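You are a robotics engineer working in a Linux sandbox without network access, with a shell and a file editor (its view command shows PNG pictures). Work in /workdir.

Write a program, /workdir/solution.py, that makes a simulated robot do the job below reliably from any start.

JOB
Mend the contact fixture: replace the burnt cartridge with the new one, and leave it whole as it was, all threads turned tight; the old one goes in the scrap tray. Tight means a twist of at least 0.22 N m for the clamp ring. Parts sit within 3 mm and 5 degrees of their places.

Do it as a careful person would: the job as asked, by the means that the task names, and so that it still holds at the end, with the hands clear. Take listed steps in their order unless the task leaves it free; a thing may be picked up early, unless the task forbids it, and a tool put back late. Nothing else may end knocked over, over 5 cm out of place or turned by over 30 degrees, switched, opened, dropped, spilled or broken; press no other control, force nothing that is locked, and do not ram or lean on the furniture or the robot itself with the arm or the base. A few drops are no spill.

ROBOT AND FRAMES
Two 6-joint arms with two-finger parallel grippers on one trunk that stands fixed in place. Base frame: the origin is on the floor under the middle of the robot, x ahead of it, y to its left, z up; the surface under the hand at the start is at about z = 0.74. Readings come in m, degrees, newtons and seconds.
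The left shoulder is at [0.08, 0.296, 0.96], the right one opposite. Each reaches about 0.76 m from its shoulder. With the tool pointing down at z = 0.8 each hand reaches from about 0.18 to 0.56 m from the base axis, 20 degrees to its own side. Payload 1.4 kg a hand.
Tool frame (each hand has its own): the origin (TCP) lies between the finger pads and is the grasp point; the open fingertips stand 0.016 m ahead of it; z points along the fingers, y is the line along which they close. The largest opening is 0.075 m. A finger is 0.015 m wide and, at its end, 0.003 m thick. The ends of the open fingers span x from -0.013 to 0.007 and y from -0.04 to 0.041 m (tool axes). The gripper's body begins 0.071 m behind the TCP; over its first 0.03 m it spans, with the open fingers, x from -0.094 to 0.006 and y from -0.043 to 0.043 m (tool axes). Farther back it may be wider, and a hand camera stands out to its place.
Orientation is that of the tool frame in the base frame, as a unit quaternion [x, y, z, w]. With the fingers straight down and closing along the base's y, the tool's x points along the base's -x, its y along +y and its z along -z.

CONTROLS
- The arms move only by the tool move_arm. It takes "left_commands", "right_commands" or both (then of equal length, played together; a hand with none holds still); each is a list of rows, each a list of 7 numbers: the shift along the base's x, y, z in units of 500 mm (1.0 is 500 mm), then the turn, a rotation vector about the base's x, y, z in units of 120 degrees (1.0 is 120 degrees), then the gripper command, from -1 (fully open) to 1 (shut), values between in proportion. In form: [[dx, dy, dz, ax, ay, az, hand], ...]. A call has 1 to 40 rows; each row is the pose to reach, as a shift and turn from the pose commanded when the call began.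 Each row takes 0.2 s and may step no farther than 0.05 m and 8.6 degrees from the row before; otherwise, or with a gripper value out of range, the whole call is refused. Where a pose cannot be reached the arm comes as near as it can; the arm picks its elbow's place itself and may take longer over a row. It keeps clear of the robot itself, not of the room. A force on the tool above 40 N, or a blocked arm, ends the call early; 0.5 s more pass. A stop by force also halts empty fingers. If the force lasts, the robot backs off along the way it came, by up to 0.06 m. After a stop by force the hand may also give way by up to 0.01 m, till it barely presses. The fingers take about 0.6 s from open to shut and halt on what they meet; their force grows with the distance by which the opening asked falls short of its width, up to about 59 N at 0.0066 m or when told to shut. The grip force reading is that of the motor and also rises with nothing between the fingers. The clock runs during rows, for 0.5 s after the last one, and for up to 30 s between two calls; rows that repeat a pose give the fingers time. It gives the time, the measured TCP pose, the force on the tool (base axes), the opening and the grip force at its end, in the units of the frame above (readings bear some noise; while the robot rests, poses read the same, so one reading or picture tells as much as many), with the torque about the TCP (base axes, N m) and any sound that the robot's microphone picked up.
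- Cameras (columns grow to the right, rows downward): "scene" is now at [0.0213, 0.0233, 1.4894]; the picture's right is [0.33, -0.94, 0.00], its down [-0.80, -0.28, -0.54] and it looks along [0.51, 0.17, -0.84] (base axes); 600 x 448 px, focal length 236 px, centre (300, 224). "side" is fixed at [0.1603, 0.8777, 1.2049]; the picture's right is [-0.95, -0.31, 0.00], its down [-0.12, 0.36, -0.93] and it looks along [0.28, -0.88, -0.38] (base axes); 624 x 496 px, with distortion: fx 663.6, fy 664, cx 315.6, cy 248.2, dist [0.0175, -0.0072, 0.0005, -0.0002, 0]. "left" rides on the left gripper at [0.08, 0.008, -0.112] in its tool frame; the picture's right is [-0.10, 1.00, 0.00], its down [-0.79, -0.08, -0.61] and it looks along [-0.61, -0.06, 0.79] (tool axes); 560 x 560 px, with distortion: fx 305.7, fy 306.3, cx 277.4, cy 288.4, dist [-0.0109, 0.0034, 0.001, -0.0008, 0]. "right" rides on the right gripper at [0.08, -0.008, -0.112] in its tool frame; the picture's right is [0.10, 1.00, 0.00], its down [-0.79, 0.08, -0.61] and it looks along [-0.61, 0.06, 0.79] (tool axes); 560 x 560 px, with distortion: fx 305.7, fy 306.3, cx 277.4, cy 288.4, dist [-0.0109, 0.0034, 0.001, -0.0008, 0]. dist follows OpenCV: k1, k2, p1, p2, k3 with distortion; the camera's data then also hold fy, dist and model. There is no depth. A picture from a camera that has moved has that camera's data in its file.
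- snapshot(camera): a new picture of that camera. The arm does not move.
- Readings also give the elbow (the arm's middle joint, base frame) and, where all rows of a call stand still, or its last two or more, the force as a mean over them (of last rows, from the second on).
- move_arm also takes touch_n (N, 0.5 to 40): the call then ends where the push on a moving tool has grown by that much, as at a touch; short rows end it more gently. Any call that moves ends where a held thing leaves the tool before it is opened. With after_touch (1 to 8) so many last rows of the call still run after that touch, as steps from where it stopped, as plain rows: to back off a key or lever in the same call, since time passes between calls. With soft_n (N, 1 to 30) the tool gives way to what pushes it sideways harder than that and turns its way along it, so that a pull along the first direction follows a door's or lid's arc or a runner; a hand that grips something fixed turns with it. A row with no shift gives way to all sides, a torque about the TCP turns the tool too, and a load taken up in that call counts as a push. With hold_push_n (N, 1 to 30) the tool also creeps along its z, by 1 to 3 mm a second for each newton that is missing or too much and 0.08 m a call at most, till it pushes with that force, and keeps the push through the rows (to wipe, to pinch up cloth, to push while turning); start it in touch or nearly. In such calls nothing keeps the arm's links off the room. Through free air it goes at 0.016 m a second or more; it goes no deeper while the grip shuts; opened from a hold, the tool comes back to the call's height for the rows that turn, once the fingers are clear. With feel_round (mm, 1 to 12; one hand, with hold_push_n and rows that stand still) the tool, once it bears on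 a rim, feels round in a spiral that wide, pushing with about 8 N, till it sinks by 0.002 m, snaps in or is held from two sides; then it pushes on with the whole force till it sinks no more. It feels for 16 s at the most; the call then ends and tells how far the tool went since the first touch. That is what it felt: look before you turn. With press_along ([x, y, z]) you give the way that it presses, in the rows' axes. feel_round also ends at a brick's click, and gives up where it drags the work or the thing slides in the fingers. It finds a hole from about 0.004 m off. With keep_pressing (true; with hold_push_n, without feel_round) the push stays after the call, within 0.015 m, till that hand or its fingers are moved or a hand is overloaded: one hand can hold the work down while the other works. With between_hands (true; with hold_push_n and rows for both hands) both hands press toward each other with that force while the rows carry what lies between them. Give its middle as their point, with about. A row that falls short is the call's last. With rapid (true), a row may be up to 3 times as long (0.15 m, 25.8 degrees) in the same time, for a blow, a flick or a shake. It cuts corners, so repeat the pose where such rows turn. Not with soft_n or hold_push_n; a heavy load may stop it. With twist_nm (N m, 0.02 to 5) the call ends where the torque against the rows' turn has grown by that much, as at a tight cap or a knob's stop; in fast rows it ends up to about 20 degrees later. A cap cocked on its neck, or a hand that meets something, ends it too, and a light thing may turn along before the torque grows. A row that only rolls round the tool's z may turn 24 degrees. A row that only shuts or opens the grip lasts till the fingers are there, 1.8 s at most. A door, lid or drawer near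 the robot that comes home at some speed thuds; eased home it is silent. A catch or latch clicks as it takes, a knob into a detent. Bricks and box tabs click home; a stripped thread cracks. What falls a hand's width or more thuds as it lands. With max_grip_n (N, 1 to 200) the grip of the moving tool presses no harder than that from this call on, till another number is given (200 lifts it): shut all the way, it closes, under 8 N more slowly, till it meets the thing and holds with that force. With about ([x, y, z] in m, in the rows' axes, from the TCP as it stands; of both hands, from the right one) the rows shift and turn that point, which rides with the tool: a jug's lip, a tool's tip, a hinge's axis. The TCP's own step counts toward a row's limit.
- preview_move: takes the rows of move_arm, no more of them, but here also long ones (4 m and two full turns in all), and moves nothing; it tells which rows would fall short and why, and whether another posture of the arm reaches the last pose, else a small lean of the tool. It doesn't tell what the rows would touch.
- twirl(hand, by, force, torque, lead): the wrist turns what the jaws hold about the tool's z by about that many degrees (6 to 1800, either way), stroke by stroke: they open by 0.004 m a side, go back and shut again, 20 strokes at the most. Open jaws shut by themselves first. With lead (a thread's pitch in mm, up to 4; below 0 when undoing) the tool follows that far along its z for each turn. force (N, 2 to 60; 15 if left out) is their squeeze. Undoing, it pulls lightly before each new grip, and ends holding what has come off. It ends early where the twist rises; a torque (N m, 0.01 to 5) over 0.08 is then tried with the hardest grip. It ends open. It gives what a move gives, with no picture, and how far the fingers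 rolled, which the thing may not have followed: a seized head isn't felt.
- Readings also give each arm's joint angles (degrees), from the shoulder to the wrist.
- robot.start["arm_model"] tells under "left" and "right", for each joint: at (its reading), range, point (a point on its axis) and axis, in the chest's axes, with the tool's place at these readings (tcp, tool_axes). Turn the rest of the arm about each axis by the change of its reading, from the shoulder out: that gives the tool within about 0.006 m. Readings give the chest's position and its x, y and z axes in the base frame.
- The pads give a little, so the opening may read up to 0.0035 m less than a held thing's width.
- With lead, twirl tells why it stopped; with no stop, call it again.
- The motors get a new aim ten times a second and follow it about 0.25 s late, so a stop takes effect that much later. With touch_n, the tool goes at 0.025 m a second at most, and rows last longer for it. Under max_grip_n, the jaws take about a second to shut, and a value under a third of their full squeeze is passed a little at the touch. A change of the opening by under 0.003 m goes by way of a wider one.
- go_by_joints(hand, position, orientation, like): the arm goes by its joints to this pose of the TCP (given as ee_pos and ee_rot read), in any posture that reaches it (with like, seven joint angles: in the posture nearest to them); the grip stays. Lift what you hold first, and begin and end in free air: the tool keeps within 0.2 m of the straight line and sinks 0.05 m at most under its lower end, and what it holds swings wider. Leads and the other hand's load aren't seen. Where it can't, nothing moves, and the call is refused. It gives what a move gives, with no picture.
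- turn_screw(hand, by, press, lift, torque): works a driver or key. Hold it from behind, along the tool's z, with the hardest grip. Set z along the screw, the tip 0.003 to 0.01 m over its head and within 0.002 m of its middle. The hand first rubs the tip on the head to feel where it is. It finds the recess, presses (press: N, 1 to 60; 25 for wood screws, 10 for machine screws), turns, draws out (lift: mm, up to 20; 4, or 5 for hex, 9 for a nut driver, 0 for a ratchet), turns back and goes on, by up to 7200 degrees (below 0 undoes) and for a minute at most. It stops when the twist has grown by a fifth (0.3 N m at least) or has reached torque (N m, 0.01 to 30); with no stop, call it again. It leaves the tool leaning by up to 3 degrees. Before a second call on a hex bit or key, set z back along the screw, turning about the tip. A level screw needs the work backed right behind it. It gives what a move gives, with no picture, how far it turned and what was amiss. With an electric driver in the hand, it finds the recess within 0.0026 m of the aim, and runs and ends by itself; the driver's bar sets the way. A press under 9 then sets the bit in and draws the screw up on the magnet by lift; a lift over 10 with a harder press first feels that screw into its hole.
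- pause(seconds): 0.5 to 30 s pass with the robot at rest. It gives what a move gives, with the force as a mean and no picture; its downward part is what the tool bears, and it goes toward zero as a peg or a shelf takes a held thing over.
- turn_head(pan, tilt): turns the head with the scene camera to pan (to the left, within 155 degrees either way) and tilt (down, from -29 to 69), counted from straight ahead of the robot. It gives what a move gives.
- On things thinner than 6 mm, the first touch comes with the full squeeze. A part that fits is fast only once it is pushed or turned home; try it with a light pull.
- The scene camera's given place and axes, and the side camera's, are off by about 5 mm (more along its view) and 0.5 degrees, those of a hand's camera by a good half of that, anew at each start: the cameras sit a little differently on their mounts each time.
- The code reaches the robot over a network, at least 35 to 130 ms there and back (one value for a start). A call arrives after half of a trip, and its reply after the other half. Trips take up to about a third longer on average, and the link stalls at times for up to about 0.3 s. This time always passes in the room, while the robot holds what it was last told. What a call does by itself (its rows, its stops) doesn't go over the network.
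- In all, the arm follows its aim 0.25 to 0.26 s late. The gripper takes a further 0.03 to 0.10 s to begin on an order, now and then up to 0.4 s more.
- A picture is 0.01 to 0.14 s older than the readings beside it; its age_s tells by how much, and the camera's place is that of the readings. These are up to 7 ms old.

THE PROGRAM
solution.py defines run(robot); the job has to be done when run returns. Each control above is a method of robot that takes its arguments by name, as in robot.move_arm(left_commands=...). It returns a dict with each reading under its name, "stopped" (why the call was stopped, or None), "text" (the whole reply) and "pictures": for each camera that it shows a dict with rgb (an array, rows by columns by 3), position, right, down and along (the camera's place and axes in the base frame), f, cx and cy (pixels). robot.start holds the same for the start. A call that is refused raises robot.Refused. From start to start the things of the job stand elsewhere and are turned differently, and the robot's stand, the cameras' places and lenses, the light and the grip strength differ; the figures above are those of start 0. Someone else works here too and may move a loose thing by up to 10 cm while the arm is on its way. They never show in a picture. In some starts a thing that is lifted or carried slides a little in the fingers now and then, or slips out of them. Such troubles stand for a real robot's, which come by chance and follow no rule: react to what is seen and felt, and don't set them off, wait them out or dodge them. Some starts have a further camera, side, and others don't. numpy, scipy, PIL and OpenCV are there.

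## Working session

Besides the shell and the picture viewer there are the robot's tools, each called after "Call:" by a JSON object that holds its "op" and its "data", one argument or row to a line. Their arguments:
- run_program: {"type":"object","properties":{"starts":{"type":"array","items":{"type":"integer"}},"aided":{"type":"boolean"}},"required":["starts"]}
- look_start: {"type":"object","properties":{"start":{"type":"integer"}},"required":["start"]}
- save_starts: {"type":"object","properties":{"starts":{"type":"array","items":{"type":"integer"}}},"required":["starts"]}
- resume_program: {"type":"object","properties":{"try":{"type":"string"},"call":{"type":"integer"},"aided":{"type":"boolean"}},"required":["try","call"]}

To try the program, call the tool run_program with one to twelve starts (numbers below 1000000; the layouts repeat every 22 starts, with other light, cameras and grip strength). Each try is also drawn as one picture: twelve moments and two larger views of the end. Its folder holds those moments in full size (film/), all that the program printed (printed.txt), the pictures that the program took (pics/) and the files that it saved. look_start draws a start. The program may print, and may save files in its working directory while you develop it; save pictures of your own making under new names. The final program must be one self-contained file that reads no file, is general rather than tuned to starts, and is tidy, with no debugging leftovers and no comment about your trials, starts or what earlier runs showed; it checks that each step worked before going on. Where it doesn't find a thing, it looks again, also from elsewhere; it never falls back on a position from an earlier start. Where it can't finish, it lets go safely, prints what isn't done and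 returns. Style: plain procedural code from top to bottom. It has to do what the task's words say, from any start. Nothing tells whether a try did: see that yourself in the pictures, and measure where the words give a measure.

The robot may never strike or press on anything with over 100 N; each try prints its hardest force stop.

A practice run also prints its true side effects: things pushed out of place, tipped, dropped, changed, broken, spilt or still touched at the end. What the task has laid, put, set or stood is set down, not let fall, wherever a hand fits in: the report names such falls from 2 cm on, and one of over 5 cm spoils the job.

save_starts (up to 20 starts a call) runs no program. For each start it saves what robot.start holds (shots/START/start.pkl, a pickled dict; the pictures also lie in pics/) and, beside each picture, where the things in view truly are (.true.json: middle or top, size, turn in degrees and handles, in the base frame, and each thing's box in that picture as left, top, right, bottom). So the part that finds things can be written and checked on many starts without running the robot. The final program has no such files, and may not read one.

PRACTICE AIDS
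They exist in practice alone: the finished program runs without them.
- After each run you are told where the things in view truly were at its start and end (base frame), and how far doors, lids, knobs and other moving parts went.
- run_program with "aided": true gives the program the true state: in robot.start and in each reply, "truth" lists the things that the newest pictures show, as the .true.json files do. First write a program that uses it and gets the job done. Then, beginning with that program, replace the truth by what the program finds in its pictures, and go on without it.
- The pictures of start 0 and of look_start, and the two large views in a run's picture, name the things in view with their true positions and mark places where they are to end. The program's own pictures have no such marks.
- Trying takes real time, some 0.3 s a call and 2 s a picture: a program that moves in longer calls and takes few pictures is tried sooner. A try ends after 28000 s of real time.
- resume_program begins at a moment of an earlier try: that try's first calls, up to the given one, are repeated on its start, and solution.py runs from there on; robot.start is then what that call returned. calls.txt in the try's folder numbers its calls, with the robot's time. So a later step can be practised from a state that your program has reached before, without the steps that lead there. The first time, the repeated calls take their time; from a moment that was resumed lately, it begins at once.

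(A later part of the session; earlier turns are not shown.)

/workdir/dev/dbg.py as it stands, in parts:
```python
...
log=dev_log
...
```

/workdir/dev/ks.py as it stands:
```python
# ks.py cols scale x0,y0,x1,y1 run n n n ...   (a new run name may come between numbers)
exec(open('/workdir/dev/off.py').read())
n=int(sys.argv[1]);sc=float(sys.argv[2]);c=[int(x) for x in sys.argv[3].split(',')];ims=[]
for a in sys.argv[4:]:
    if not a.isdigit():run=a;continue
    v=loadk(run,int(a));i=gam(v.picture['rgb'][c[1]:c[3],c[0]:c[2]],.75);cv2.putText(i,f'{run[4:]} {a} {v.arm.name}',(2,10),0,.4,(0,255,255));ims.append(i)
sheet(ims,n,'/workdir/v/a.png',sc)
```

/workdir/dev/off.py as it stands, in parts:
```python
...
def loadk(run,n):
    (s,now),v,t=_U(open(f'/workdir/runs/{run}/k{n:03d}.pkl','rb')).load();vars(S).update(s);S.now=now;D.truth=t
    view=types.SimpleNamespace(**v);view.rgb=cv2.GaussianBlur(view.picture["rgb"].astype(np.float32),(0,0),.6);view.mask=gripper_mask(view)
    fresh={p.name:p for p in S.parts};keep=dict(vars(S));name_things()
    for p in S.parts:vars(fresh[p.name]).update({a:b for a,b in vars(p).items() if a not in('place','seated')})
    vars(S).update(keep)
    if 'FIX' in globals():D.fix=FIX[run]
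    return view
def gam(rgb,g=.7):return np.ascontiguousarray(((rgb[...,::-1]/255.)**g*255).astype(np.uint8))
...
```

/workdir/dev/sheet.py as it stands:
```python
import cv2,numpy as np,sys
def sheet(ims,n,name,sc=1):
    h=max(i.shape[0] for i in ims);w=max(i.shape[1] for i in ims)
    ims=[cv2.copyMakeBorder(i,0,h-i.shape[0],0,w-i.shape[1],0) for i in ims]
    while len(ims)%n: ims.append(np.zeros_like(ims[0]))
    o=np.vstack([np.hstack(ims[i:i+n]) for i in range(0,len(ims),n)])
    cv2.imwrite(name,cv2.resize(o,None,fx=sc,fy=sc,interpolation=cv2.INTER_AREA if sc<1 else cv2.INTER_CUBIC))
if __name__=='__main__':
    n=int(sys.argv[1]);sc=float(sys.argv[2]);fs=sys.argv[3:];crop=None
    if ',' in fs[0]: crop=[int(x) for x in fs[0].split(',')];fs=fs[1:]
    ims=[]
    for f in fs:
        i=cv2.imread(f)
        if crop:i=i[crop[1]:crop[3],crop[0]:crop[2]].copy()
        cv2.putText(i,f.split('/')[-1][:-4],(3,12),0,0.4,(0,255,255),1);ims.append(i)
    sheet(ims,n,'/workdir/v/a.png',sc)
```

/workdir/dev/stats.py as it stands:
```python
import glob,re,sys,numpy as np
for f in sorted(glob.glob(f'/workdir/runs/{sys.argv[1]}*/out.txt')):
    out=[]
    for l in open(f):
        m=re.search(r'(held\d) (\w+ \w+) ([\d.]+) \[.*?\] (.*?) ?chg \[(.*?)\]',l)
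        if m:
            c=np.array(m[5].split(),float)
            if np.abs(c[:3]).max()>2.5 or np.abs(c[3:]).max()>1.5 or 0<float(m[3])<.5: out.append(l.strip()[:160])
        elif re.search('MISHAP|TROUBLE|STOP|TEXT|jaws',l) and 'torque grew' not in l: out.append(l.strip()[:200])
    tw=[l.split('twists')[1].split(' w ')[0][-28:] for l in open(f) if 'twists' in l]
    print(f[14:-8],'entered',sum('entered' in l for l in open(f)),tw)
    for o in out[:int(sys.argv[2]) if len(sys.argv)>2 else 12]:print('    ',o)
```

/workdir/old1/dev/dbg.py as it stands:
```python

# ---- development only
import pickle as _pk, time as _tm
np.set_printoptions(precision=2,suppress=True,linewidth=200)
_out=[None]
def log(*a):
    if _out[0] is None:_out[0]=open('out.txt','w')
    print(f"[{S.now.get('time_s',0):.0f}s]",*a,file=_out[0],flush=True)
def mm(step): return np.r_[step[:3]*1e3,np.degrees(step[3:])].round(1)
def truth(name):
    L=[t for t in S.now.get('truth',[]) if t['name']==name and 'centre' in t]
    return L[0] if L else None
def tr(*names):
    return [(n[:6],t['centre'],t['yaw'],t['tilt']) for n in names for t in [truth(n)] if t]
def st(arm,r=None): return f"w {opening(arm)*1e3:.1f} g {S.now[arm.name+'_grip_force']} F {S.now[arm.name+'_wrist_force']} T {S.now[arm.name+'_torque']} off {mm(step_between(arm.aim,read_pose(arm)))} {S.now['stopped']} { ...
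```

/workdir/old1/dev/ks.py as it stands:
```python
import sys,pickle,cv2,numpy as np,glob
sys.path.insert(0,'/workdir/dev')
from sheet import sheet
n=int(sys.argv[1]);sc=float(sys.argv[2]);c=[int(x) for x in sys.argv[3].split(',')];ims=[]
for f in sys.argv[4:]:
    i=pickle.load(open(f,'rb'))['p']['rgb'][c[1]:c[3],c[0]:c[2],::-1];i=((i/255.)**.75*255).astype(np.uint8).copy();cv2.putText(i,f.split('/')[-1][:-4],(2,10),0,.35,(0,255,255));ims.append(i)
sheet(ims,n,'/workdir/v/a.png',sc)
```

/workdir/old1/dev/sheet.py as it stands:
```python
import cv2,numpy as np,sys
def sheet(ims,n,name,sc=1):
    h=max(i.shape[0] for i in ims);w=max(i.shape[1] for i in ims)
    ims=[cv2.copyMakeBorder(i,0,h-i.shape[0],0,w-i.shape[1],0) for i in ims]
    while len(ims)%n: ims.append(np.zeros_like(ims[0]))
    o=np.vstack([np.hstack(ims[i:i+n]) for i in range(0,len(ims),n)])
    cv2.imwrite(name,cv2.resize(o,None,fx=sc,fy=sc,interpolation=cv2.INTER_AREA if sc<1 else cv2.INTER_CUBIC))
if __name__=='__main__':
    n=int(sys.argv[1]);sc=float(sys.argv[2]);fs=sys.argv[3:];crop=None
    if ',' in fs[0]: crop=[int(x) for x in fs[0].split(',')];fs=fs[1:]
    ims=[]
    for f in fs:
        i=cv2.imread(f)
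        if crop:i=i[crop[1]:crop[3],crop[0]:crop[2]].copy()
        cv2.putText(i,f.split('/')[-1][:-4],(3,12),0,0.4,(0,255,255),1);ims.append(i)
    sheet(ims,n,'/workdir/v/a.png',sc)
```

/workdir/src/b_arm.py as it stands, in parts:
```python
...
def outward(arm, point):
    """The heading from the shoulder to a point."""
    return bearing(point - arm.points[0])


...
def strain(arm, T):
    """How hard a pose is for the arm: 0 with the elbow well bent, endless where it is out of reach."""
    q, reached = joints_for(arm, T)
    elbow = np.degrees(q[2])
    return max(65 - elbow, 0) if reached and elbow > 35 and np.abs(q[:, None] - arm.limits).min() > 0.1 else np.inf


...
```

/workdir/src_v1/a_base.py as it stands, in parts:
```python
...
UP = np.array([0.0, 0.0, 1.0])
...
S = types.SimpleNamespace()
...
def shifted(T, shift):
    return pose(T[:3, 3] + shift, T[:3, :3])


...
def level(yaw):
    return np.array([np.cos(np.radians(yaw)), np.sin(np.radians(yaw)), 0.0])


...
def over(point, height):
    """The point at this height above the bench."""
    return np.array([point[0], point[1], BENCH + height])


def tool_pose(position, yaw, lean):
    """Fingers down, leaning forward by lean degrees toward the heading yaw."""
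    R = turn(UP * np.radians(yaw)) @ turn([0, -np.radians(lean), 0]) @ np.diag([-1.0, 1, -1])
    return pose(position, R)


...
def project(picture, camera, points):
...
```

```bash
cd /workdir; cp solution.py /workdir/old1/sol_022.py; grep -n -B22 -A12 'slipped' runs/022_start303/out.txt | cut -c1-230; echo; grep -E 'stroke|twists|seated|STOP' runs/022_start308/out.txt | cut -c1-210
```

```text
149-[312s c203]    spot guide barrel 1.0 [-82.7 -96.7   0.1]  chg [ 0.1 -0.1 -0.1 -0.2  0.3 -0. ]
150-[312s c203]    spot guide barrel 1.0 [-82.7 -96.7   0.1]  chg [ 0.1 -0.1 -0.1 -0.2  0.3 -0. ]
151-[312s c203]    spot guide barrel 1.0 [-82.7 -96.7   0.1]  chg [ 0.1 -0.1 -0.1 -0.2  0.3 -0. ]
152-[317s c206] look left k43 71 0.8 [-0.6 -0.5 -2.4  0.1 -0.1 -0.2]
153-[317s c206]    spot guide barrel 0.9 [-81.7 -96.1   1.8]  chg [1.  0.7 1.7 0.  0.3 0. ]
154-[317s c206]    spot guide barrel 0.9 [-81.7 -96.1   1.8]  chg [1.  0.7 1.7 0.  0.3 0. ]
155-[317s c206]    reach [ 0.1 -0.1 -2.7  0.1  0.3  0.2] w 51.5 g 0.0 F [1.3, -1.0, -0.2] T [0.01, 0.04, -0.03] off [ 1.1  0.5 -1.   0.1  0.3  0.2]
156-[320s c208] look left k44 74 0.83 [-0.4 -0.4 -1.8  0.2 -0.1 -0. ]
157-[320s c208]    spot guide barrel 0.9 [-81.9 -96.4   1.4]  chg [-0.2 -0.3 -0.4  0.1  0.2 -0. ]
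158-[320s c208]    spot guide barrel 0.9 [-81.9 -96.4   1.4]  chg [-0.2 -0.3 -0.3  0.1  0.2 -0. ]
159-[320s c208]    reach [-1.8  0.  -2.7  0.2  0.3 -0.2] w 51.5 g 0.0 F [1.2, -1.0, 0.7] T [0.05, 0.02, 0.04] off [-1.4 -0.  -3.5  0.3  0.4 -0.1]
160-[323s c210] look left k45 73 0.79 [ 0.1 -0.  -3.   0.1 -0.1 -0. ]
161-[323s c210]    spot guide barrel 0.86 [-82.2 -96.7   2.3]  chg [-0.2 -0.3  0.9 -0.   0.2 -0. ]
162-[323s c210]    spot guide barrel 0.24 [ -42.3 -135.4    0.9]  chg [ 39.6 -39.   -0.5  -0.3   0.1   0. ]
163-[323s c210]    spot guide barrel 0.86 [-82.2 -96.7   2.3]  chg [-0.2 -0.3  0.9 -0.   0.2 -0. ]
164-[323s c210]    reach [-1.   1.2 -2.3  0.   0.1  0.1] w 51.5 g 0.0 F [0.5, -1.4, -0.9] T [0.04, -0.02, -0.02] off [-1.8  0.9 -3.4  0.2  0.4  0.1]
165-[326s c212] look left k46 73 0.82 [-1.  -1.6 -2.6  0.1 -0.1 -0.1]
166-[326s c212]    spot guide barrel 0.94 [-80.9 -95.3   1.8]  chg [ 1.2  1.4 -0.5 -0.   0.2 -0. ]
167-[326s c212]    spot guide barrel 0.94 [-80.9 -95.2   1.8]  chg [ 1.2  1.4 -0.5 -0.   0.2 -0. ]
168-[326s c212]    reach [ 0.7 -2.6  3.4 -0.5 -0.3 -0.1] w 51.5 g 0.0 F [0.3, -0.2, 0.4] T [0.03, 0.01, 0.0] off [ 0.4 -0.8 -0.1 -0.3  0.  -0.1]
169-[328s c213] gripped guide barrel w 23.5 g 43.7 F [-0.4, 0.2, -0.5] T [0.03, 0.02, 0.02] off [-0.4 -0.1 -0.5 -0.1  0.1 -0. ]
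170-[332s c215] STOP left stopped in row 10 (left hand): the held thing left the tool; the commanded pose is now the measured one w 0.0 g 0.0 F [-1.4, 2.2, -0.1] T [0.01, -0.02, -0.02] off [0. 0. 0. 0. 0. 0.]
171:[332s c215] MISHAP the guide barrel slipped out of the fingers
172-[339s c221] look left k47 168 1.0 [-1.1 -2.7  1.  -0.5 -0.1 -0.1]
173-[339s c221]    spot guide barrel 0.32 [ 192.7 -172.8    0. ]   
174-[340s c223] look right k48 151 0.97 [ 0.9  1.9  1.1  0.3 -0.2 -0.1]
175-[342s c225] look left k49 146 1.0 [-0.6 -1.2  0.3  0.  -0.2 -0.2]
176-[342s c225]    spot guide barrel 0.28 [-56.3 206.   -0. ]   
177-[342s c225]    spot guide barrel 0.18 [ -24.1 -142.1    0. ]   
178-[344s c227] look right k50 134 0.91 [-0.8  0.1 -0.   0.2  0.1 -0.1]
179-[344s c227]    spot guide barrel 0.28 [-22.1 108.4   0. ]   
180-[347s c229] look left k51 98 0.99 [ 1.5  1.6 -0.2 -0.  -0.   0.3]
181-[347s c229]    spot guide barrel 0.24 [-65.  241.3  -0. ]   
182-[347s c229]    spot guide barrel 0.42 [-12.7 181.9  -0. ]   
183-[349s c231] look right k52 118 0.96 [ 2.1  1.1 -0.4 -0.2 -0.3  0.1]

[60s c42] stroke rise 1.2 w 44.0 g 40.7 F [1.2, 1.0, -7.6] T [-0.03, -0.04, -0.07] off [  0.    1.5 -13.8  -0.3   0.3  -0.2]
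[75s c48] stroke rise 0.6 w 44.2 g 39.5 F [-1.5, 2.0, -8.1] T [-0.04, -0.17, -0.05] off [  0.3   2.  -12.5   0.3  -0.1   0. ]
[90s c54] stroke rise 1.3 w 43.7 g 40.9 F [-2.4, 2.7, -4.8] T [-0.28, -0.37, -0.04] off [  0.1   1.5 -11.8   0.2  -0.    0.1]
[104s c60] stroke rise 1.4 w 44.0 g 39.8 F [1.6, 0.0, -7.0] T [-0.05, -0.1, 0.05] off [ -0.1   1.1 -13.5  -0.1   0.    0.1]
[119s c66] stroke rise 1.1 w 44.0 g 40.5 F [-1.2, 1.7, -8.4] T [0.24, 0.12, -0.04] off [  0.7   2.2 -12.    0.1  -0.1  -0.4]
[134s c72] stroke rise 0.9 w 43.7 g 40.7 F [2.4, 1.2, -7.2] T [0.08, 0.02, -0.05] off [  0.6   1.4 -12.3   0.2  -0.1  -0.4]
[148s c78] stroke rise 1.1 w 44.0 g 39.9 F [1.6, 0.7, -7.3] T [0.18, 0.11, -0.02] off [ -0.    1.5 -12.6   0.1  -0.2  -0.3]
[163s c84] stroke rise 1.5 w 44.2 g 40.3 F [3.0, -0.6, -8.0] T [-0.17, -0.18, -0.07] off [  0.8   1.5 -12.3   0.3  -0.3   0. ]
[178s c90] stroke rise 8.8 w 43.7 g 41.0 F [3.1, -2.2, -0.4] T [0.05, 0.05, -0.02] off [ 0.2  0.9 -5.1  0.6  0.2 -0.1]
[316s c202]    seated new cartridge 0.77 [ 0.4  0.1 33.2]  chg [ 0.4  0.1 -0.8  0.1  0.2 -0. ]
[364s c234]    seated guide barrel 0.74 [-0.  -0.3 50.4]  chg [-0.  -0.3  0.4 -0.1 -0.4 -0. ]
[407s c264]    seated clamp ring 0.83 [-0.   0.1 46.1]  chg [-0.   0.1 -0.4 -0.5 -0.2  0. ]
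[436s c279] stroke -60 [ 0.   0.  45.6] w 44.0 g 40.4 F [-2.0, 0.1, 0.7] T [-0.1, -0.05, 0.05] off [ 0.2 -2.4  3.8 -0.5 -0.3  0.3]
[449s c284] stroke -60 [ 0.   0.  45.1] w 44.0 g 40.6 F [-2.1, 0.7, -0.6] T [-0.2, 0.07, 0.02] off [-0.3 -2.1  3.1 -0.4  0.1  0.3]
[462s c289] stroke -60 [ 0.   0.  44.6] w 44.0 g 40.4 F [-3.2, 0.6, 0.7] T [-0.04, -0.09, 0.03] off [ 0.2 -2.2  4.2 -0.2 -0.2  0.1]
[475s c294] stroke -59 [ 0.   0.  44.1] w 44.2 g 40.1 F [0.8, -1.1, -0.1] T [-0.03, 0.43, 0.01] off [-0.3 -1.5  2.1 -0.3 -0.3  0.6]
[488s c299] stroke -60 [ 0.   0.  43.6] w 43.7 g 41.1 F [-1.5, 0.6, 0.8] T [-0.11, -0.17, 0.06] off [-0.6 -3.6  3.3 -0.8 -0.   0.1]
[501s c304] stroke -60 [ 0.   0.  43.1] w 44.0 g 40.3 F [-4.8, -0.1, 0.0] T [-0.08, -0.07, 0.07] off [-0.7 -3.1  3.2 -0.3 -0.2  0.2]
[514s c309] stroke -60 [ 0.   0.  42.6] w 44.2 g 40.1 F [-4.9, 0.6, 0.1] T [-0.03, -0.27, 0.08] off [ 0.1 -1.2  3.5 -0.1 -0.1  0.1]
[528s c314] stroke -59 [ 0.   0.  42.1] w 43.7 g 40.9 F [-1.3, 1.4, 0.5] T [-0.08, 0.28, 0.1] off [-0.2 -2.2  3.  -0.7 -0.1  0.5]
[540s c319] stroke -59 [ 0.  0. 42.] w 44.0 g 40.6 F [3.5, 0.2, -0.7] T [0.01, 0.6, 0.01] off [-0.6 -2.7  2.3 -0.4 -0.   0.5]
[550s c324] STOP left stopped in row 4 (left hand): the torque grew by the amount asked; the commanded pose is now the measured one w 44.2 g 40.3 F [-0.3, 0.8, -1.5] T [0.11, 0.0, -0.07] off [0. 0. 0. 0. 0. 0.]
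[564s c336] twists [0, 0, 0.14, 0.16, 0.26, 0.22, 0.29, 0.35, 0.3, 0.13, 0.2, 0.37, 0.45, 0.47] 25 w 43.7 g 37.4 F [1.1, -0.9, 0.0] T [0.03, -0.07, 0.47] off [ 4.1 -0.2  1.7 -0.6 -0.8  4.2]
[564s c336] stroke 29 [ 0.  0. 42.] w 43.7 g 37.4 F [1.1, -0.9, 0.0] T [0.03, -0.07, 0.47] off [ 4.1 -0.2  1.7 -0.6 -0.8  4.2]
[571s c342]    seated clamp ring 0.76 [-0.3 -0.2 41.8]  chg [-0.3 -0.2 -0.2  0.3 -0.1  0. ]
```

```bash
cd /workdir; python dev/stats.py 022 6; ls runs/022_start303 | grep -v '^k' ; cat runs/022_start303/printed.txt | tail -5
```

```text
022_start300 entered 3 [', 0.42, 0.29, 0.48, 0.45] 28']
     [366s c232] MISHAP the clamp ring is not where it was
022_start301 entered 3 ['4, 0.25, 0.36, 0.4, 0.52] 32']
022_start302 entered 3 [', 0.41, 0.41, 0.45, 0.51] 31']
     [304s c184] MISHAP the new cartridge is not where it was
     [345s c209]    held2 new cartridge 0.7 [-2.6 -2.3 52.3]  chg [-2.5 -1.4 -4.7  0.3 -0.2 -0. ]
     [395s c242]    held2 guide barrel 0.16 [ 0.5  1.1 89.5]  chg [ 1.  -0.   6.7 -1.7  0.6 -0. ]
     [395s c242]    held2 guide barrel 0.89 [-6.  -1.8 68.2]  chg [ -5.6  -2.9 -14.6   1.1  -1.9  -0. ]
022_start303 entered 1 []
     [332s c215] STOP left stopped in row 10 (left hand): the held thing left the tool; the commanded pose is now the measured one w 0.0 g 0.0 F [-1.4, 2.2, -0.1] T [0.01, -0.02, -0.02] off [0. 0. 0. 0. 0.
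     [332s c215] MISHAP the guide barrel slipped out of the fingers
     [353s c235] TROUBLE the guide barrel is not to be seen
022_start304 entered 3 [', 0.39, 0.38, 0.38, 0.54] 26']
022_start305 entered 3 [', 0.22, 0.39, 0.46, 0.57] 14']
     [434s c259]    held2 clamp ring 0.8 [ -4.2   1.7 100.1]  chg [-0.9 -0.1 -6.5  0.4  0.7 -0. ]
022_start306 entered 3 [', 0.28, 0.24, 0.46, 0.55] 18']
     [392s c238] MISHAP the clamp ring has been moved
     [420s c255]    held2 clamp ring 0.74 [ -1.7  -1.1 101. ]  chg [-0.3  0.2 -3.9 -0.1 -0.1  0. ]
022_start307 entered 3 ['9, 0.34, 0.39, 0.5, 0.55] 15']
022_start308 entered 3 ['3, 0.2, 0.37, 0.45, 0.47] 25']
022_start309 entered 3 [', 0.23, 0.34, 0.45, 0.57] 19']
     [378s c237] MISHAP the clamp ring is not where it was
022_start310 entered 3 [', 0.21, 0.41, 0.48, 0.54] 18']
     [274s c159] STOP left stopped in row 1 (left hand): the held thing left the tool; the commanded pose is now the measured one w 14.9 g 37.6 F [-0.6, 0.6, 1.1] T [-0.02, 0.0, 0.0] off [0. 0. 0. 0. 0. 0.
     [377s c229]    held2 guide barrel 1.0 [-3.7 -3.5 75.2]  chg [ 0.2  0.2 -3.5  0.2 -0.2 -0. ]
022_start311 entered 3 ['9, 0.2, 0.36, 0.53, 0.56] 15']
calls.txt
ck_112.pkl
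ck_139.pkl
ck_167.pkl
ck_199.pkl
ck_30.pkl
film
film.png
out.txt
pics
printed.txt
solution.py
Mishap: the guide barrel slipped out of the fingers.
Giving up: the guide barrel is not to be seen.
Not done: put the guide barrel back; screw the clamp ring tight.
```

```bash
cd /workdir; python dev/ks.py 3 0.9 0,0,560,480 022_start303 47 48 49 50 51 52; sed -n 25,34p runs/022_start303/calls.txt | cut -c1-200; sed -n 210,218p runs/022_start303/calls.txt | cut -c1-200; grep -h -E 'DROP|LOOKOUT|CLOSE' runs/021_start20[0-3]/out.txt | cut -c1-220
```

```text
25 32.6 s move_arm
26 32.7 s snapshot
27 35.3 s move_arm
28 35.4 s snapshot
29 40.0 s move_arm
30 40.1 s snapshot
31 40.9 s move_arm
32 41.8 s move_arm
33 43.2 s move_arm
34 43.2 s snapshot
210 323.1 s snapshot
211 326.2 s move_arm
212 326.2 s snapshot
213 328.1 s move_arm
214 329.5 s move_arm
215 331.9 s move_arm
216 333.2 s move_arm
217 334.0 s move_arm
218 334.9 s move_arm
[188s c99] DROP clamp ring [ -1.9  -0.3 101.4] 9 22
[216s c117] DROP guide barrel [-2.8 -4.1 74.3] 9 22
[251s c136] DROP burnt cartridge [-1.5  2.9 50.8] 6 23
[285s c153] DROP new cartridge [-2.7  0.2 60.5] 8 18
[296s c159] LOOKOUT 31
[300s c161] LOOKOUT 32
[302s c163] LOOKOUT 33
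[304s c165] LOOKOUT 34
[306s c167] LOOKOUT 35
[309s c169] LOOKOUT 36
[311s c171] LOOKOUT 37
[313s c173] LOOKOUT 38
[319s c176] CLOSE 39 burnt foot [ 22.  127.  -12.5] tilt 90 yaw 90.0
[322s c178] CLOSE 40 burnt foot [ 22.  127.  -12.5] tilt 90 yaw 90.0
[326s c181] CLOSE 41 new c foot [ 0.   1.  33.5] tilt 0 yaw -158.0
[330s c183] CLOSE 42 new c foot [ 0.   1.  33.5] tilt 0 yaw -158.0
[337s c186] CLOSE 43 guide foot [ -61. -105.    0.] tilt 0 yaw -98.0
[340s c188] CLOSE 44 guide foot [ -61. -105.    0.] tilt 0 yaw -98.0
[347s c191] CLOSE 45 clamp foot [-89.   43.    0.5] tilt 0 yaw -129.0
[350s c193] CLOSE 46 clamp foot [-89.   43.    0.5] tilt 0 yaw -129.0
[200s c104] DROP clamp ring [  0.2  -0.1 104.2] 13 23
[228s c122] DROP guide barrel [-1.7 -0.2 78. ] 14 24
[264s c141] DROP burnt cartridge [-0.4  0.8 53. ] 4 22
[292s c156] DROP new cartridge [ -90.6 -119.7   15.2] 26 36
[305s c162] LOOKOUT 29
[308s c164] LOOKOUT 30
[310s c166] LOOKOUT 31
[313s c168] LOOKOUT 32
[315s c170] LOOKOUT 33
[317s c172] LOOKOUT 34
[320s c174] LOOKOUT 35
[322s c176] LOOKOUT 36
[328s c179] CLOSE 37 burnt foot [  1.   89.  -12.5] tilt 90 yaw -174.0
[332s c181] CLOSE 38 burnt foot [  1.   89.  -12.5] tilt 90 yaw -174.0
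[340s c184] CLOSE 39 new c foot [107.  -25.  -12.5] tilt 90 yaw 49.0
[343s c186] CLOSE 40 new c foot [107.  -25.  -12.5] tilt 90 yaw 49.0
[351s c189] CLOSE 41 guide foot [-100.   77.    0.] tilt 0 yaw -75.0
[354s c191] CLOSE 42 guide foot [-100.   77.    0.] tilt 0 yaw -75.0
[361s c194] CLOSE 43 clamp foot [-105.   -22.     0.5] tilt 0 yaw -29.0
[364s c196] CLOSE 44 clamp foot [-105.   -22.     0.5] tilt 0 yaw -29.0
[202s c103] DROP clamp ring [  0.3   0.5 101.9] 16 26
[230s c121] DROP guide barrel [-2.1  1.8 75.1] 9 20
[258s c138] DROP burnt cartridge [-2.5  1.1 51.8] 2 24
[283s c151] LOOKOUT 26
[285s c153] LOOKOUT 27
[287s c155] LOOKOUT 28
[289s c157] LOOKOUT 29
[292s c159] LOOKOUT 30
[294s c161] LOOKOUT 31
[296s c163] LOOKOUT 32
[298s c165] LOOKOUT 33
[305s c168] CLOSE 34 burnt foot [-187.   543.   -12.5] tilt 90 yaw -73.0
[308s c170] CLOSE 35 burnt foot [-187.   543.   -12.5] tilt 90 yaw -73.0
[317s c173] CLOSE 36 new c foot [-159.   -61.    -0.5] tilt 0 yaw -157.0
[320s c175] CLOSE 37 new c foot [-159.   -61.    -0.5] tilt 0 yaw -157.0
[324s c178] CLOSE 38 guide foot [-91. -84. -10.] tilt 96 yaw -78.0
[327s c180] CLOSE 39 guide foot [-91. -84. -10.] tilt 96 yaw -78.0
[330s c183] CLOSE 40 clamp foot [-90.   44.    0.5] tilt 180 yaw -50.0
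[334s c185] CLOSE 41 clamp foot [-90.   44.    0.5] tilt 180 yaw -50.0
[202s c106] DROP clamp ring [ -1.   -0.5 101.6] 7 24
[229s c124] DROP guide barrel [-2.6 -2.4 75.8] 8 19
[259s c139] DROP burnt cartridge [-3.8  1.2 51.1] 1 23
[289s c154] DROP new cartridge [ 8.  86.9 13.9] 4 28
[301s c160] LOOKOUT 28
[304s c162] LOOKOUT 29
[306s c164] LOOKOUT 30
[308s c166] LOOKOUT 31
[310s c168] LOOKOUT 32
[312s c170] LOOKOUT 33
[314s c172] LOOKOUT 34
[317s c174] LOOKOUT 35
[322s c177] CLOSE 36 burnt foot [  4.  -15.   37.5] tilt 90 yaw -161.0
[326s c179] CLOSE 37 burnt foot [  4.  -15.   37.5] tilt 90 yaw -161.0
[330s c182] CLOSE 38 new c foot [ -3.   79.  -12.5] tilt 90 yaw 151.0
[333s c184] CLOSE 39 new c foot [ -3.   79.  -12.5] tilt 90 yaw 151.0
[337s c187] CLOSE 40 guide foot [-89.  50.   0.] tilt 0 yaw -88.0
[340s c189] CLOSE 41 guide foot [-89.  50.   0.] tilt 0 yaw -88.0
[344s c192] CLOSE 42 clamp foot [-152.   -10.     0.5] tilt 180 yaw 179.0
[348s c194] CLOSE 43 clamp foot [-152.   -10.     0.5] tilt 180 yaw 179.0
```

View /workdir/v/a.png

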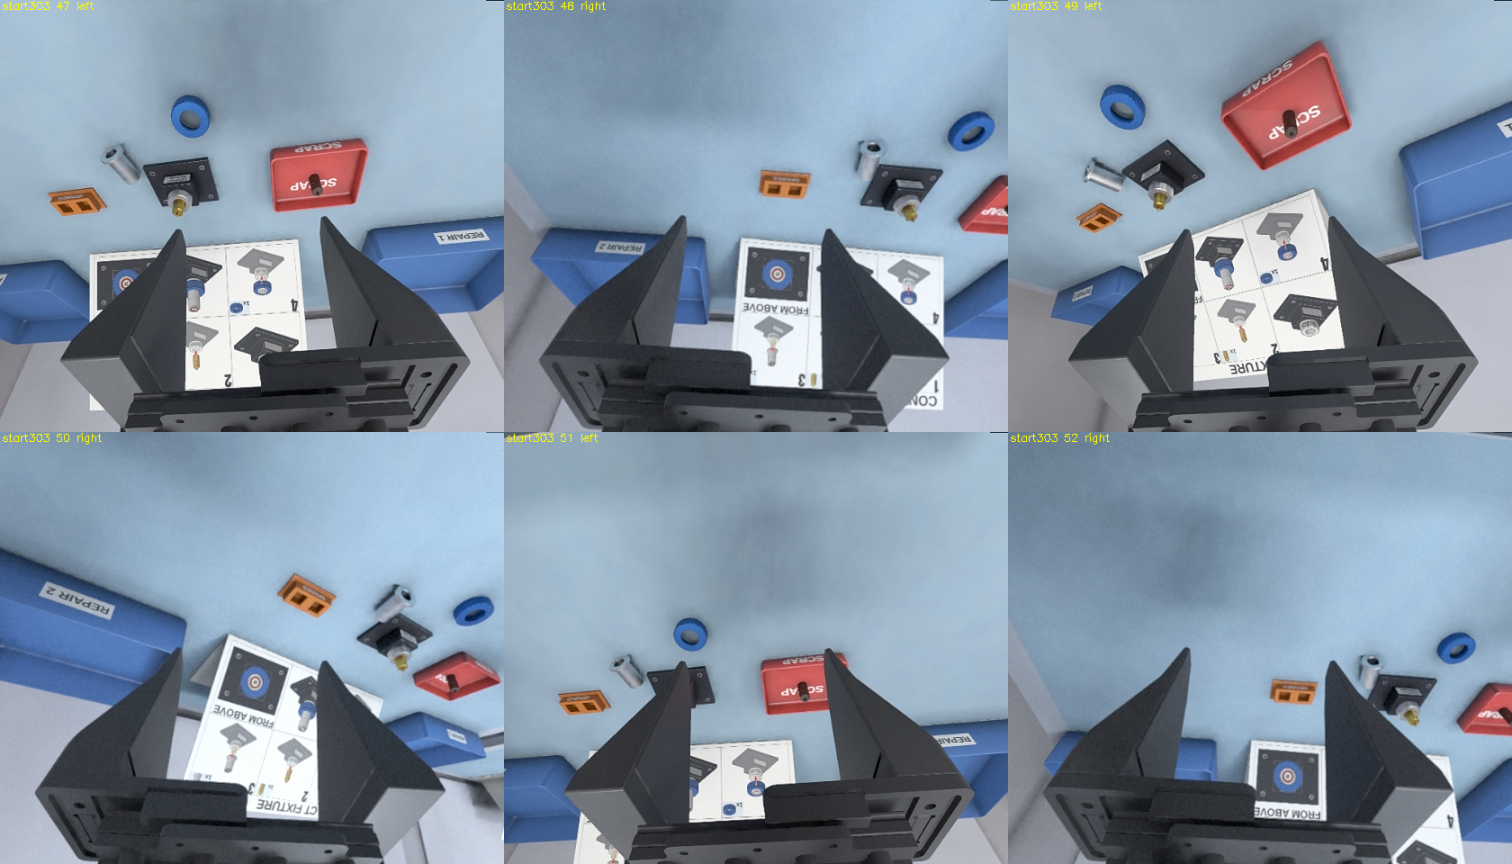

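```bash
cd /workdir; cat > /tmp/r1.py <<'E'
exec(open('/workdir/dev/off.py').read())
v=loadk('022_start303',47);arm=S.left
print(np.degrees(arm.limits).T)
for r in (.25,.32,.4,.48,.56):
    p=over(arm.points[0]+r*level(-30),.025);print('r',r)
    for lean in (-55,-45,-38,-30,-15,0,15,30,45,52,60):
        row=''
        for sw in range(-180,180,15):
            T=tool_pose(p,outward(arm,p)+sw,lean);s=max(strain(arm,T),strain(arm,shifted(T,.05*UP)))
            row+='.' if s==np.inf else str(min(int(s/4),9))
        print(f'{lean:4d}',row[:12],row[12],row[13:])
E
python /tmp/r1.py
```

```text
[[-148.  -88.    2.  -88.    2. -118.]
 [ 173.  118.  175.   88.  178.  118.]]
r 0.25
 -55 ...000000... . ...000000..
 -45 ...00000000. . .00000000..
 -38 ...000000000 0 000000000..
 -30 ...000000000 0 000000000..
 -15 ....00000000 0 00000000...
   0 ....00000000 0 00000000...
  15 .....0000000 0 0000000....
  30 ......000000 0 000000.....
  45 .......0000. . .0000......
  52 .......000.. . ..000......
  60 ........00.. . ..00.......
r 0.32
 -55 ....0000.... . ....0000...
 -45 ....00000... . ...00000...
 -38 ....000000.. . ..000000...
 -30 ....0000000. . .0000000...
 -15 ....00000000 0 00000000...
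   0 .....0000000 0 0000000....
  15 .....0000000 0 0000000....
  30 ......000000 0 000000.....
  45 ......000000 0 000000.....
  52 .......00000 0 00000......
  60 .......00000 . 00000......
r 0.4
 -55 ....000..... . .....000...
 -45 ....000..... . .....000...
 -38 ....0000.... . ....0000...
 -30 ....00002... . ...20000...
 -15 ....00000013 3 31000000...
   0 .....0000000 0 0000000....
  15 .....0000000 0 0000000....
  30 ......000000 0 000000.....
  45 ......000000 0 000000.....
  52 .......00000 0 00000......
  60 .......00000 0 00000......
r 0.48
 -55 ....00...... . ......00...
 -45 ....00...... . ......00...
 -38 ....004..... . .....400...
 -30 ....003..... . .....300...
 -15 ....0016.... . ....6100...
   0 .....00245.. . ..54200....
  15 .....1000000 0 0000001....
  30 ......100000 0 000001.....
  45 ......300000 0 000003.....
  52 ......400000 0 000004.....
  60 .......00000 0 00000......
r 0.56
 -55 ............ . ...........
 -45 ....0....... . .......0...
 -38 ....0....... . .......0...
 -30 ....1....... . .......1...
 -15 ............ . ...........
   0 ............ . ...........
  15 ............ . ...........
  30 .........310 0 013........
  45 ........2000 0 0002.......
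  52 ........0000 0 0000.......
  60 ........0000 0 0000.......
```

```bash
cd /workdir; for n in 018 019 020; do python dev/stats.py $n 12 | cut -c1-175 | grep -B1 -E 'held[12]' | grep -v '^--' ; done | grep -vE 'new cartridge 0\.0' | head -70
```

```text
019_start2 entered 3 ['5, 0.34, 0.4, 0.46, 0.48] 32']
     [196s c101]    held1 clamp ring 0.98 [-101.7   57.7   20.9] err [-1.3 -1.5  1.4] tilt 1.2/1 chg [-1.5 -1.1 -2.8 -0.1  0.8 -0. ]
     [341s c200] MISHAP the guide barrel has been moved
     [388s c234]    held2 guide barrel 1.0 [ 0.6  0.4 50.5] err [ 0.5 -0.6  0.5] tilt 0.3/0 chg [-0.   0.1 -3.   0.1  0.   0. ]
019_start9 entered 3 [', 0.17, 0.32, 0.53, 0.54] 26']
     [286s c174]    held2 new cartridge 0.64 [-1.6 -1.1 66.9] err [0.2 0.1 0.4] tilt 0.9/0 chg [-2.5  1.4  2.7 -0.5 -0.3 -0. ]
020_start100 entered 3 [', 0.48, 0.38, 0.43, 0.54] 33']
     [233s c134]    held1 guide barrel 0.79 [-101.   -57.6   12.5] err [-1.3  0.3  1.5] tilt 1.1/0 chg [ 1.1 -1.3 -6.4 -1.3 -1.5  0. ]
020_start18 entered 3 ['23, 0.4, 0.34, 0.5, 0.49] 23']
     [197s c102]    held1 clamp ring 0.79 [-103.3   41.2   16.5] err [ 0.1  0.1 -0.1] tilt 4.8/7 chg [-2.6  1.3 -4.7 -1.  -4.5 -0. ]
     [270s c157]    held1 burnt cartridge 0.9 [ 24.  204.   26.4] err [ 2.4  0.4 -2.1] tilt 0.5/1 chg [ 2.6 -0.5 -0.8  0.2 -0.3  0. ]
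020_start21 entered 3 [', 0.34, 0.42, 0.45, 0.58] 35']
     [210s c110]    held1 clamp ring 0.82 [-101.8   24.    22. ] err [-0.5 -0.3  0.5] tilt 2.6/3 chg [-2.   1.1 -2.1 -0.9 -2.1 -0. ]
```

```bash
cd /workdir; cat > dev/drops.py <<'E'
exec(open('/workdir/dev/off.py').read())
import re
def drop_runs():
    out={}
    for f in sorted(glob.glob('/workdir/runs/021*/out.txt')):
        t=open(f).read();run=f.split('/')[-2]
        lo=[int(x) for x in re.findall(r'LOOKOUT (\d+)',t)];cl={}
        for n,name,c,ti in re.findall(r'CLOSE (\d+) (\w+) .*?foot \[(.*?)\] tilt (\d+)',t):
            cl.setdefault(name,[[],np.array(c.split(),float)/1e3,int(ti)])[0].append(int(n))
        out[run]=(lo,cl)
    return out
def part_named(n):return next(p for p in S.parts if p.name.startswith(n))
E
cat > /tmp/d1.py <<'E'
exec(open('/workdir/dev/drops.py').read())
ims=[]
for run,(lo,cl) in drop_runs().items():
    print(run,{k:((c*1e3).round().astype(int).tolist(),t) for k,(n,c,t) in cl.items()})
    for name,(ns,c,t) in cl.items():
        if t>20 and name in('guide',) :
            for n in lo[:2]+ns:
                v=loadk(run,n);p=part_named(name);ctr=S.fix[:3,3]+c+UP*p.height/2
                u=project(v.picture,v.camera,ctr).astype(int);h=int(.045*306/np.linalg.norm(ctr-v.camera[:3,3]))
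                m=np.clip(u-h,0,560-2*h);sl=np.s_[m[1]:m[1]+2*h,m[0]:m[0]+2*h]
                logs=np.log((v.rgb+8)/(v.arm.white+8))[sl]
                a=gam(v.picture['rgb'][sl]);b=np.clip(128+np.dstack([logs.mean(2)*100,(logs[...,0]-logs[...,2])*250,(logs[...,0]-logs[...,2])*250]),0,255).astype(np.uint8)
                ims+=[cv2.resize(x,(150,150),interpolation=cv2.INTER_CUBIC) for x in(a,b)]
sheet(ims,8,'/workdir/v/a.png',1.2)
E
python /tmp/d1.py
```

```text
021_start200 {'burnt': ([22, 127, -12], 90), 'new': ([0, 1, 34], 0), 'guide': ([-61, -105, 0], 0), 'clamp': ([-89, 43, 0], 0)}
021_start201 {'burnt': ([1, 89, -12], 90), 'new': ([107, -25, -12], 90), 'guide': ([-100, 77, 0], 0), 'clamp': ([-105, -22, 0], 0)}
021_start202 {'burnt': ([-187, 543, -12], 90), 'new': ([-159, -61, 0], 0), 'guide': ([-91, -84, -10], 96), 'clamp': ([-90, 44, 0], 180)}
021_start203 {'burnt': ([4, -15, 38], 90), 'new': ([-3, 79, -12], 90), 'guide': ([-89, 50, 0], 0), 'clamp': ([-152, -10, 0], 180)}
021_start204 {'burnt': ([-15, 72, -12], 90), 'new': ([-89, -86, -12], 90), 'guide': ([-185, 14, -10], 96), 'clamp': ([-103, 39, 0], 0)}
021_start205 {'burnt': ([13, -78, -12], 90), 'new': ([42, -114, -12], 90), 'guide': ([-22, -92, 0], 180), 'clamp': ([-71, -19, 0], 0)}
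021_start206 {'burnt': ([-6, 105, -12], 90), 'new': ([8, -135, -12], 90), 'guide': ([-61, 19, -10], 96), 'clamp': ([162, 6488, -726], 90)}
021_start207 {}
021_start208 {'burnt': ([6, 96, -12], 90), 'new': ([0, 0, 34], 0), 'guide': ([-64, 15, -10], 96), 'clamp': ([-82, -40, 0], 0)}
021_start209 {'burnt': ([-12, 69, -12], 90), 'new': ([-11, -2, 50], 0), 'guide': ([-59, -97, 0], 0), 'clamp': ([-104, -14, 0], 0)}
021_start210 {'burnt': ([0, 0, 34], 0), 'new': ([-52, -271, -12], 90), 'guide': ([-248, -11, -10], 96), 'clamp': ([-72, 28, 0], 0)}
021_start211 {'burnt': ([10, 171, 4], 0), 'new': ([-177, -84, -12], 90), 'guide': ([-82, -49, -10], 96), 'clamp': ([-93, -12, 0], 0)}
```

View /workdir/v/a.png

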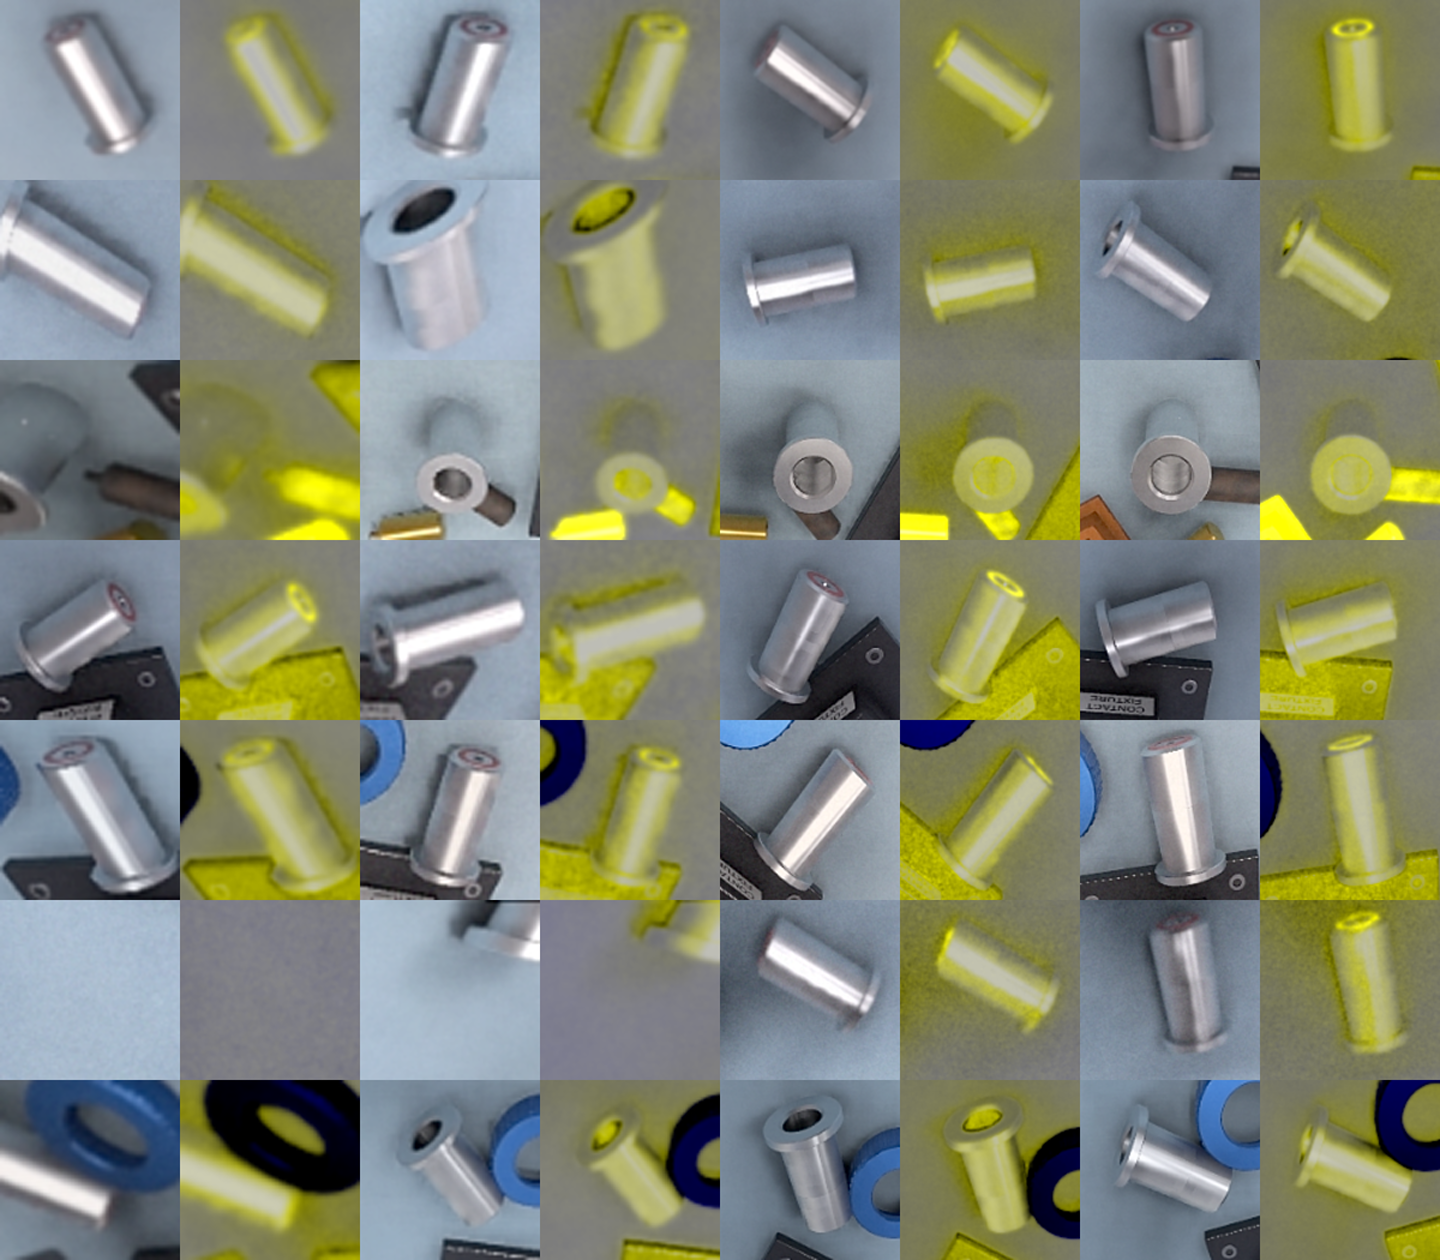

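```bash
cd /workdir; cat > /tmp/d2.py <<'E'
exec(open('/workdir/dev/drops.py').read())
import collections
R=collections.defaultdict(list)
def feats(v):
    l=np.log((v.rgb+8)/(v.arm.white+8));return np.dstack([l[...,0]-l[...,1],l[...,1]-l[...,2],l.mean(2)])
for run,(lo,cl) in drop_runs().items():
    for n in lo[:6]:
        v=loadk(run,n);F=feats(v);f=S.fix[:3,3]
        pts={nm+('L' if 20<t<170 else 'S'):(f+c+UP*part_named(nm).height/2,.016 if nm=='clamp' else .005) for nm,(ns,c,t) in cl.items() if nm!='clamp' or 1}
        pts.update(plate=(f+[-.03,0.02,.007],.004),neck=(f+[0,0,.045],.01),label=(f+[-.022,0,.02],.005),mat=(f+[-.02,.12,0],.012),mat2=(f+[-.12,-.17,0],.012))
        for nm,(p,r) in pts.items():
            u=project(v.picture,v.camera,p)
            if (u<20).any() or (u>540).any() or v.mask[int(u[1]),int(u[0])]:continue
            rr=r*306/np.linalg.norm(p-v.camera[:3,3]);yy,xx=np.mgrid[:560,:560];d=np.hypot(xx-u[0],yy-u[1])
            m=(d<rr) if 'clamp' not in nm else (d<rr*1.15)&(d>rr*.9)
            R[nm].append(np.median(F[m],0))
for k,v in sorted(R.items()):
    v=np.array(v);print(f'{k:8s}',len(v),*(np.percentile(v[:,i],[5,25,50,75,95]).round(2) for i in range(3)))
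E
python /tmp/d2.py
```

```text
burntL   47 [0.16 0.27 0.29 0.31 0.34] [0.06 0.14 0.16 0.17 0.19] [-1.28 -1.12 -1.   -0.92 -0.35]
burntS   10 [0.21 0.25 0.55 0.87 0.93] [0.09 0.11 0.16 0.19 0.21] [-1.95 -1.83 -1.65 -1.56 -1.42]
clampS   55 [-0.66 -0.54 -0.51 -0.5  -0.44] [-0.59 -0.52 -0.5  -0.49 -0.46] [-1.32 -1.09 -0.86 -0.72 -0.59]
guideL   29 [0.11 0.14 0.15 0.15 0.17] [0.03 0.06 0.08 0.11 0.12] [-0.43 -0.22 -0.06  0.39  0.51]
guideS   27 [-0.03 -0.02 -0.01 -0.    0.11] [-0.02 -0.02 -0.02 -0.01  0.02] [-0.4  -0.29 -0.26 -0.18 -0.13]
label    62 [0.12 0.13 0.14 0.15 0.16] [0.07 0.08 0.08 0.09 0.1 ] [-0.67 -0.56 -0.48 -0.42 -0.32]
mat      67 [-0.    0.    0.    0.01  0.8 ] [-0.01 -0.01 -0.    0.    0.12] [-0.91 -0.26 -0.14 -0.08 -0.03]
mat2     42 [-0.02 -0.01 -0.01 -0.    0.  ] [-0.01  0.    0.01  0.01  0.01] [-0.28 -0.15 -0.01  0.06  0.13]
neck     62 [0.08 0.15 0.17 0.19 0.29] [0.03 0.05 0.07 0.12 0.6 ] [-1.29 -0.9  -0.71 -0.54 -0.32]
newL     33 [0.25 0.3  0.35 0.37 0.41] [0.46 0.66 0.81 0.86 0.89] [-0.86 -0.72 -0.5  -0.24  0.11]
newS     22 [0.18 0.25 0.28 0.32 0.39] [0.69 0.78 0.81 0.83 0.88] [-0.89 -0.84 -0.73 -0.66 -0.52]
plate    64 [0.14 0.15 0.16 0.17 0.18] [-0.01  0.    0.01  0.02  0.03] [-1.64 -1.39 -1.31 -1.24 -1.02]
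```

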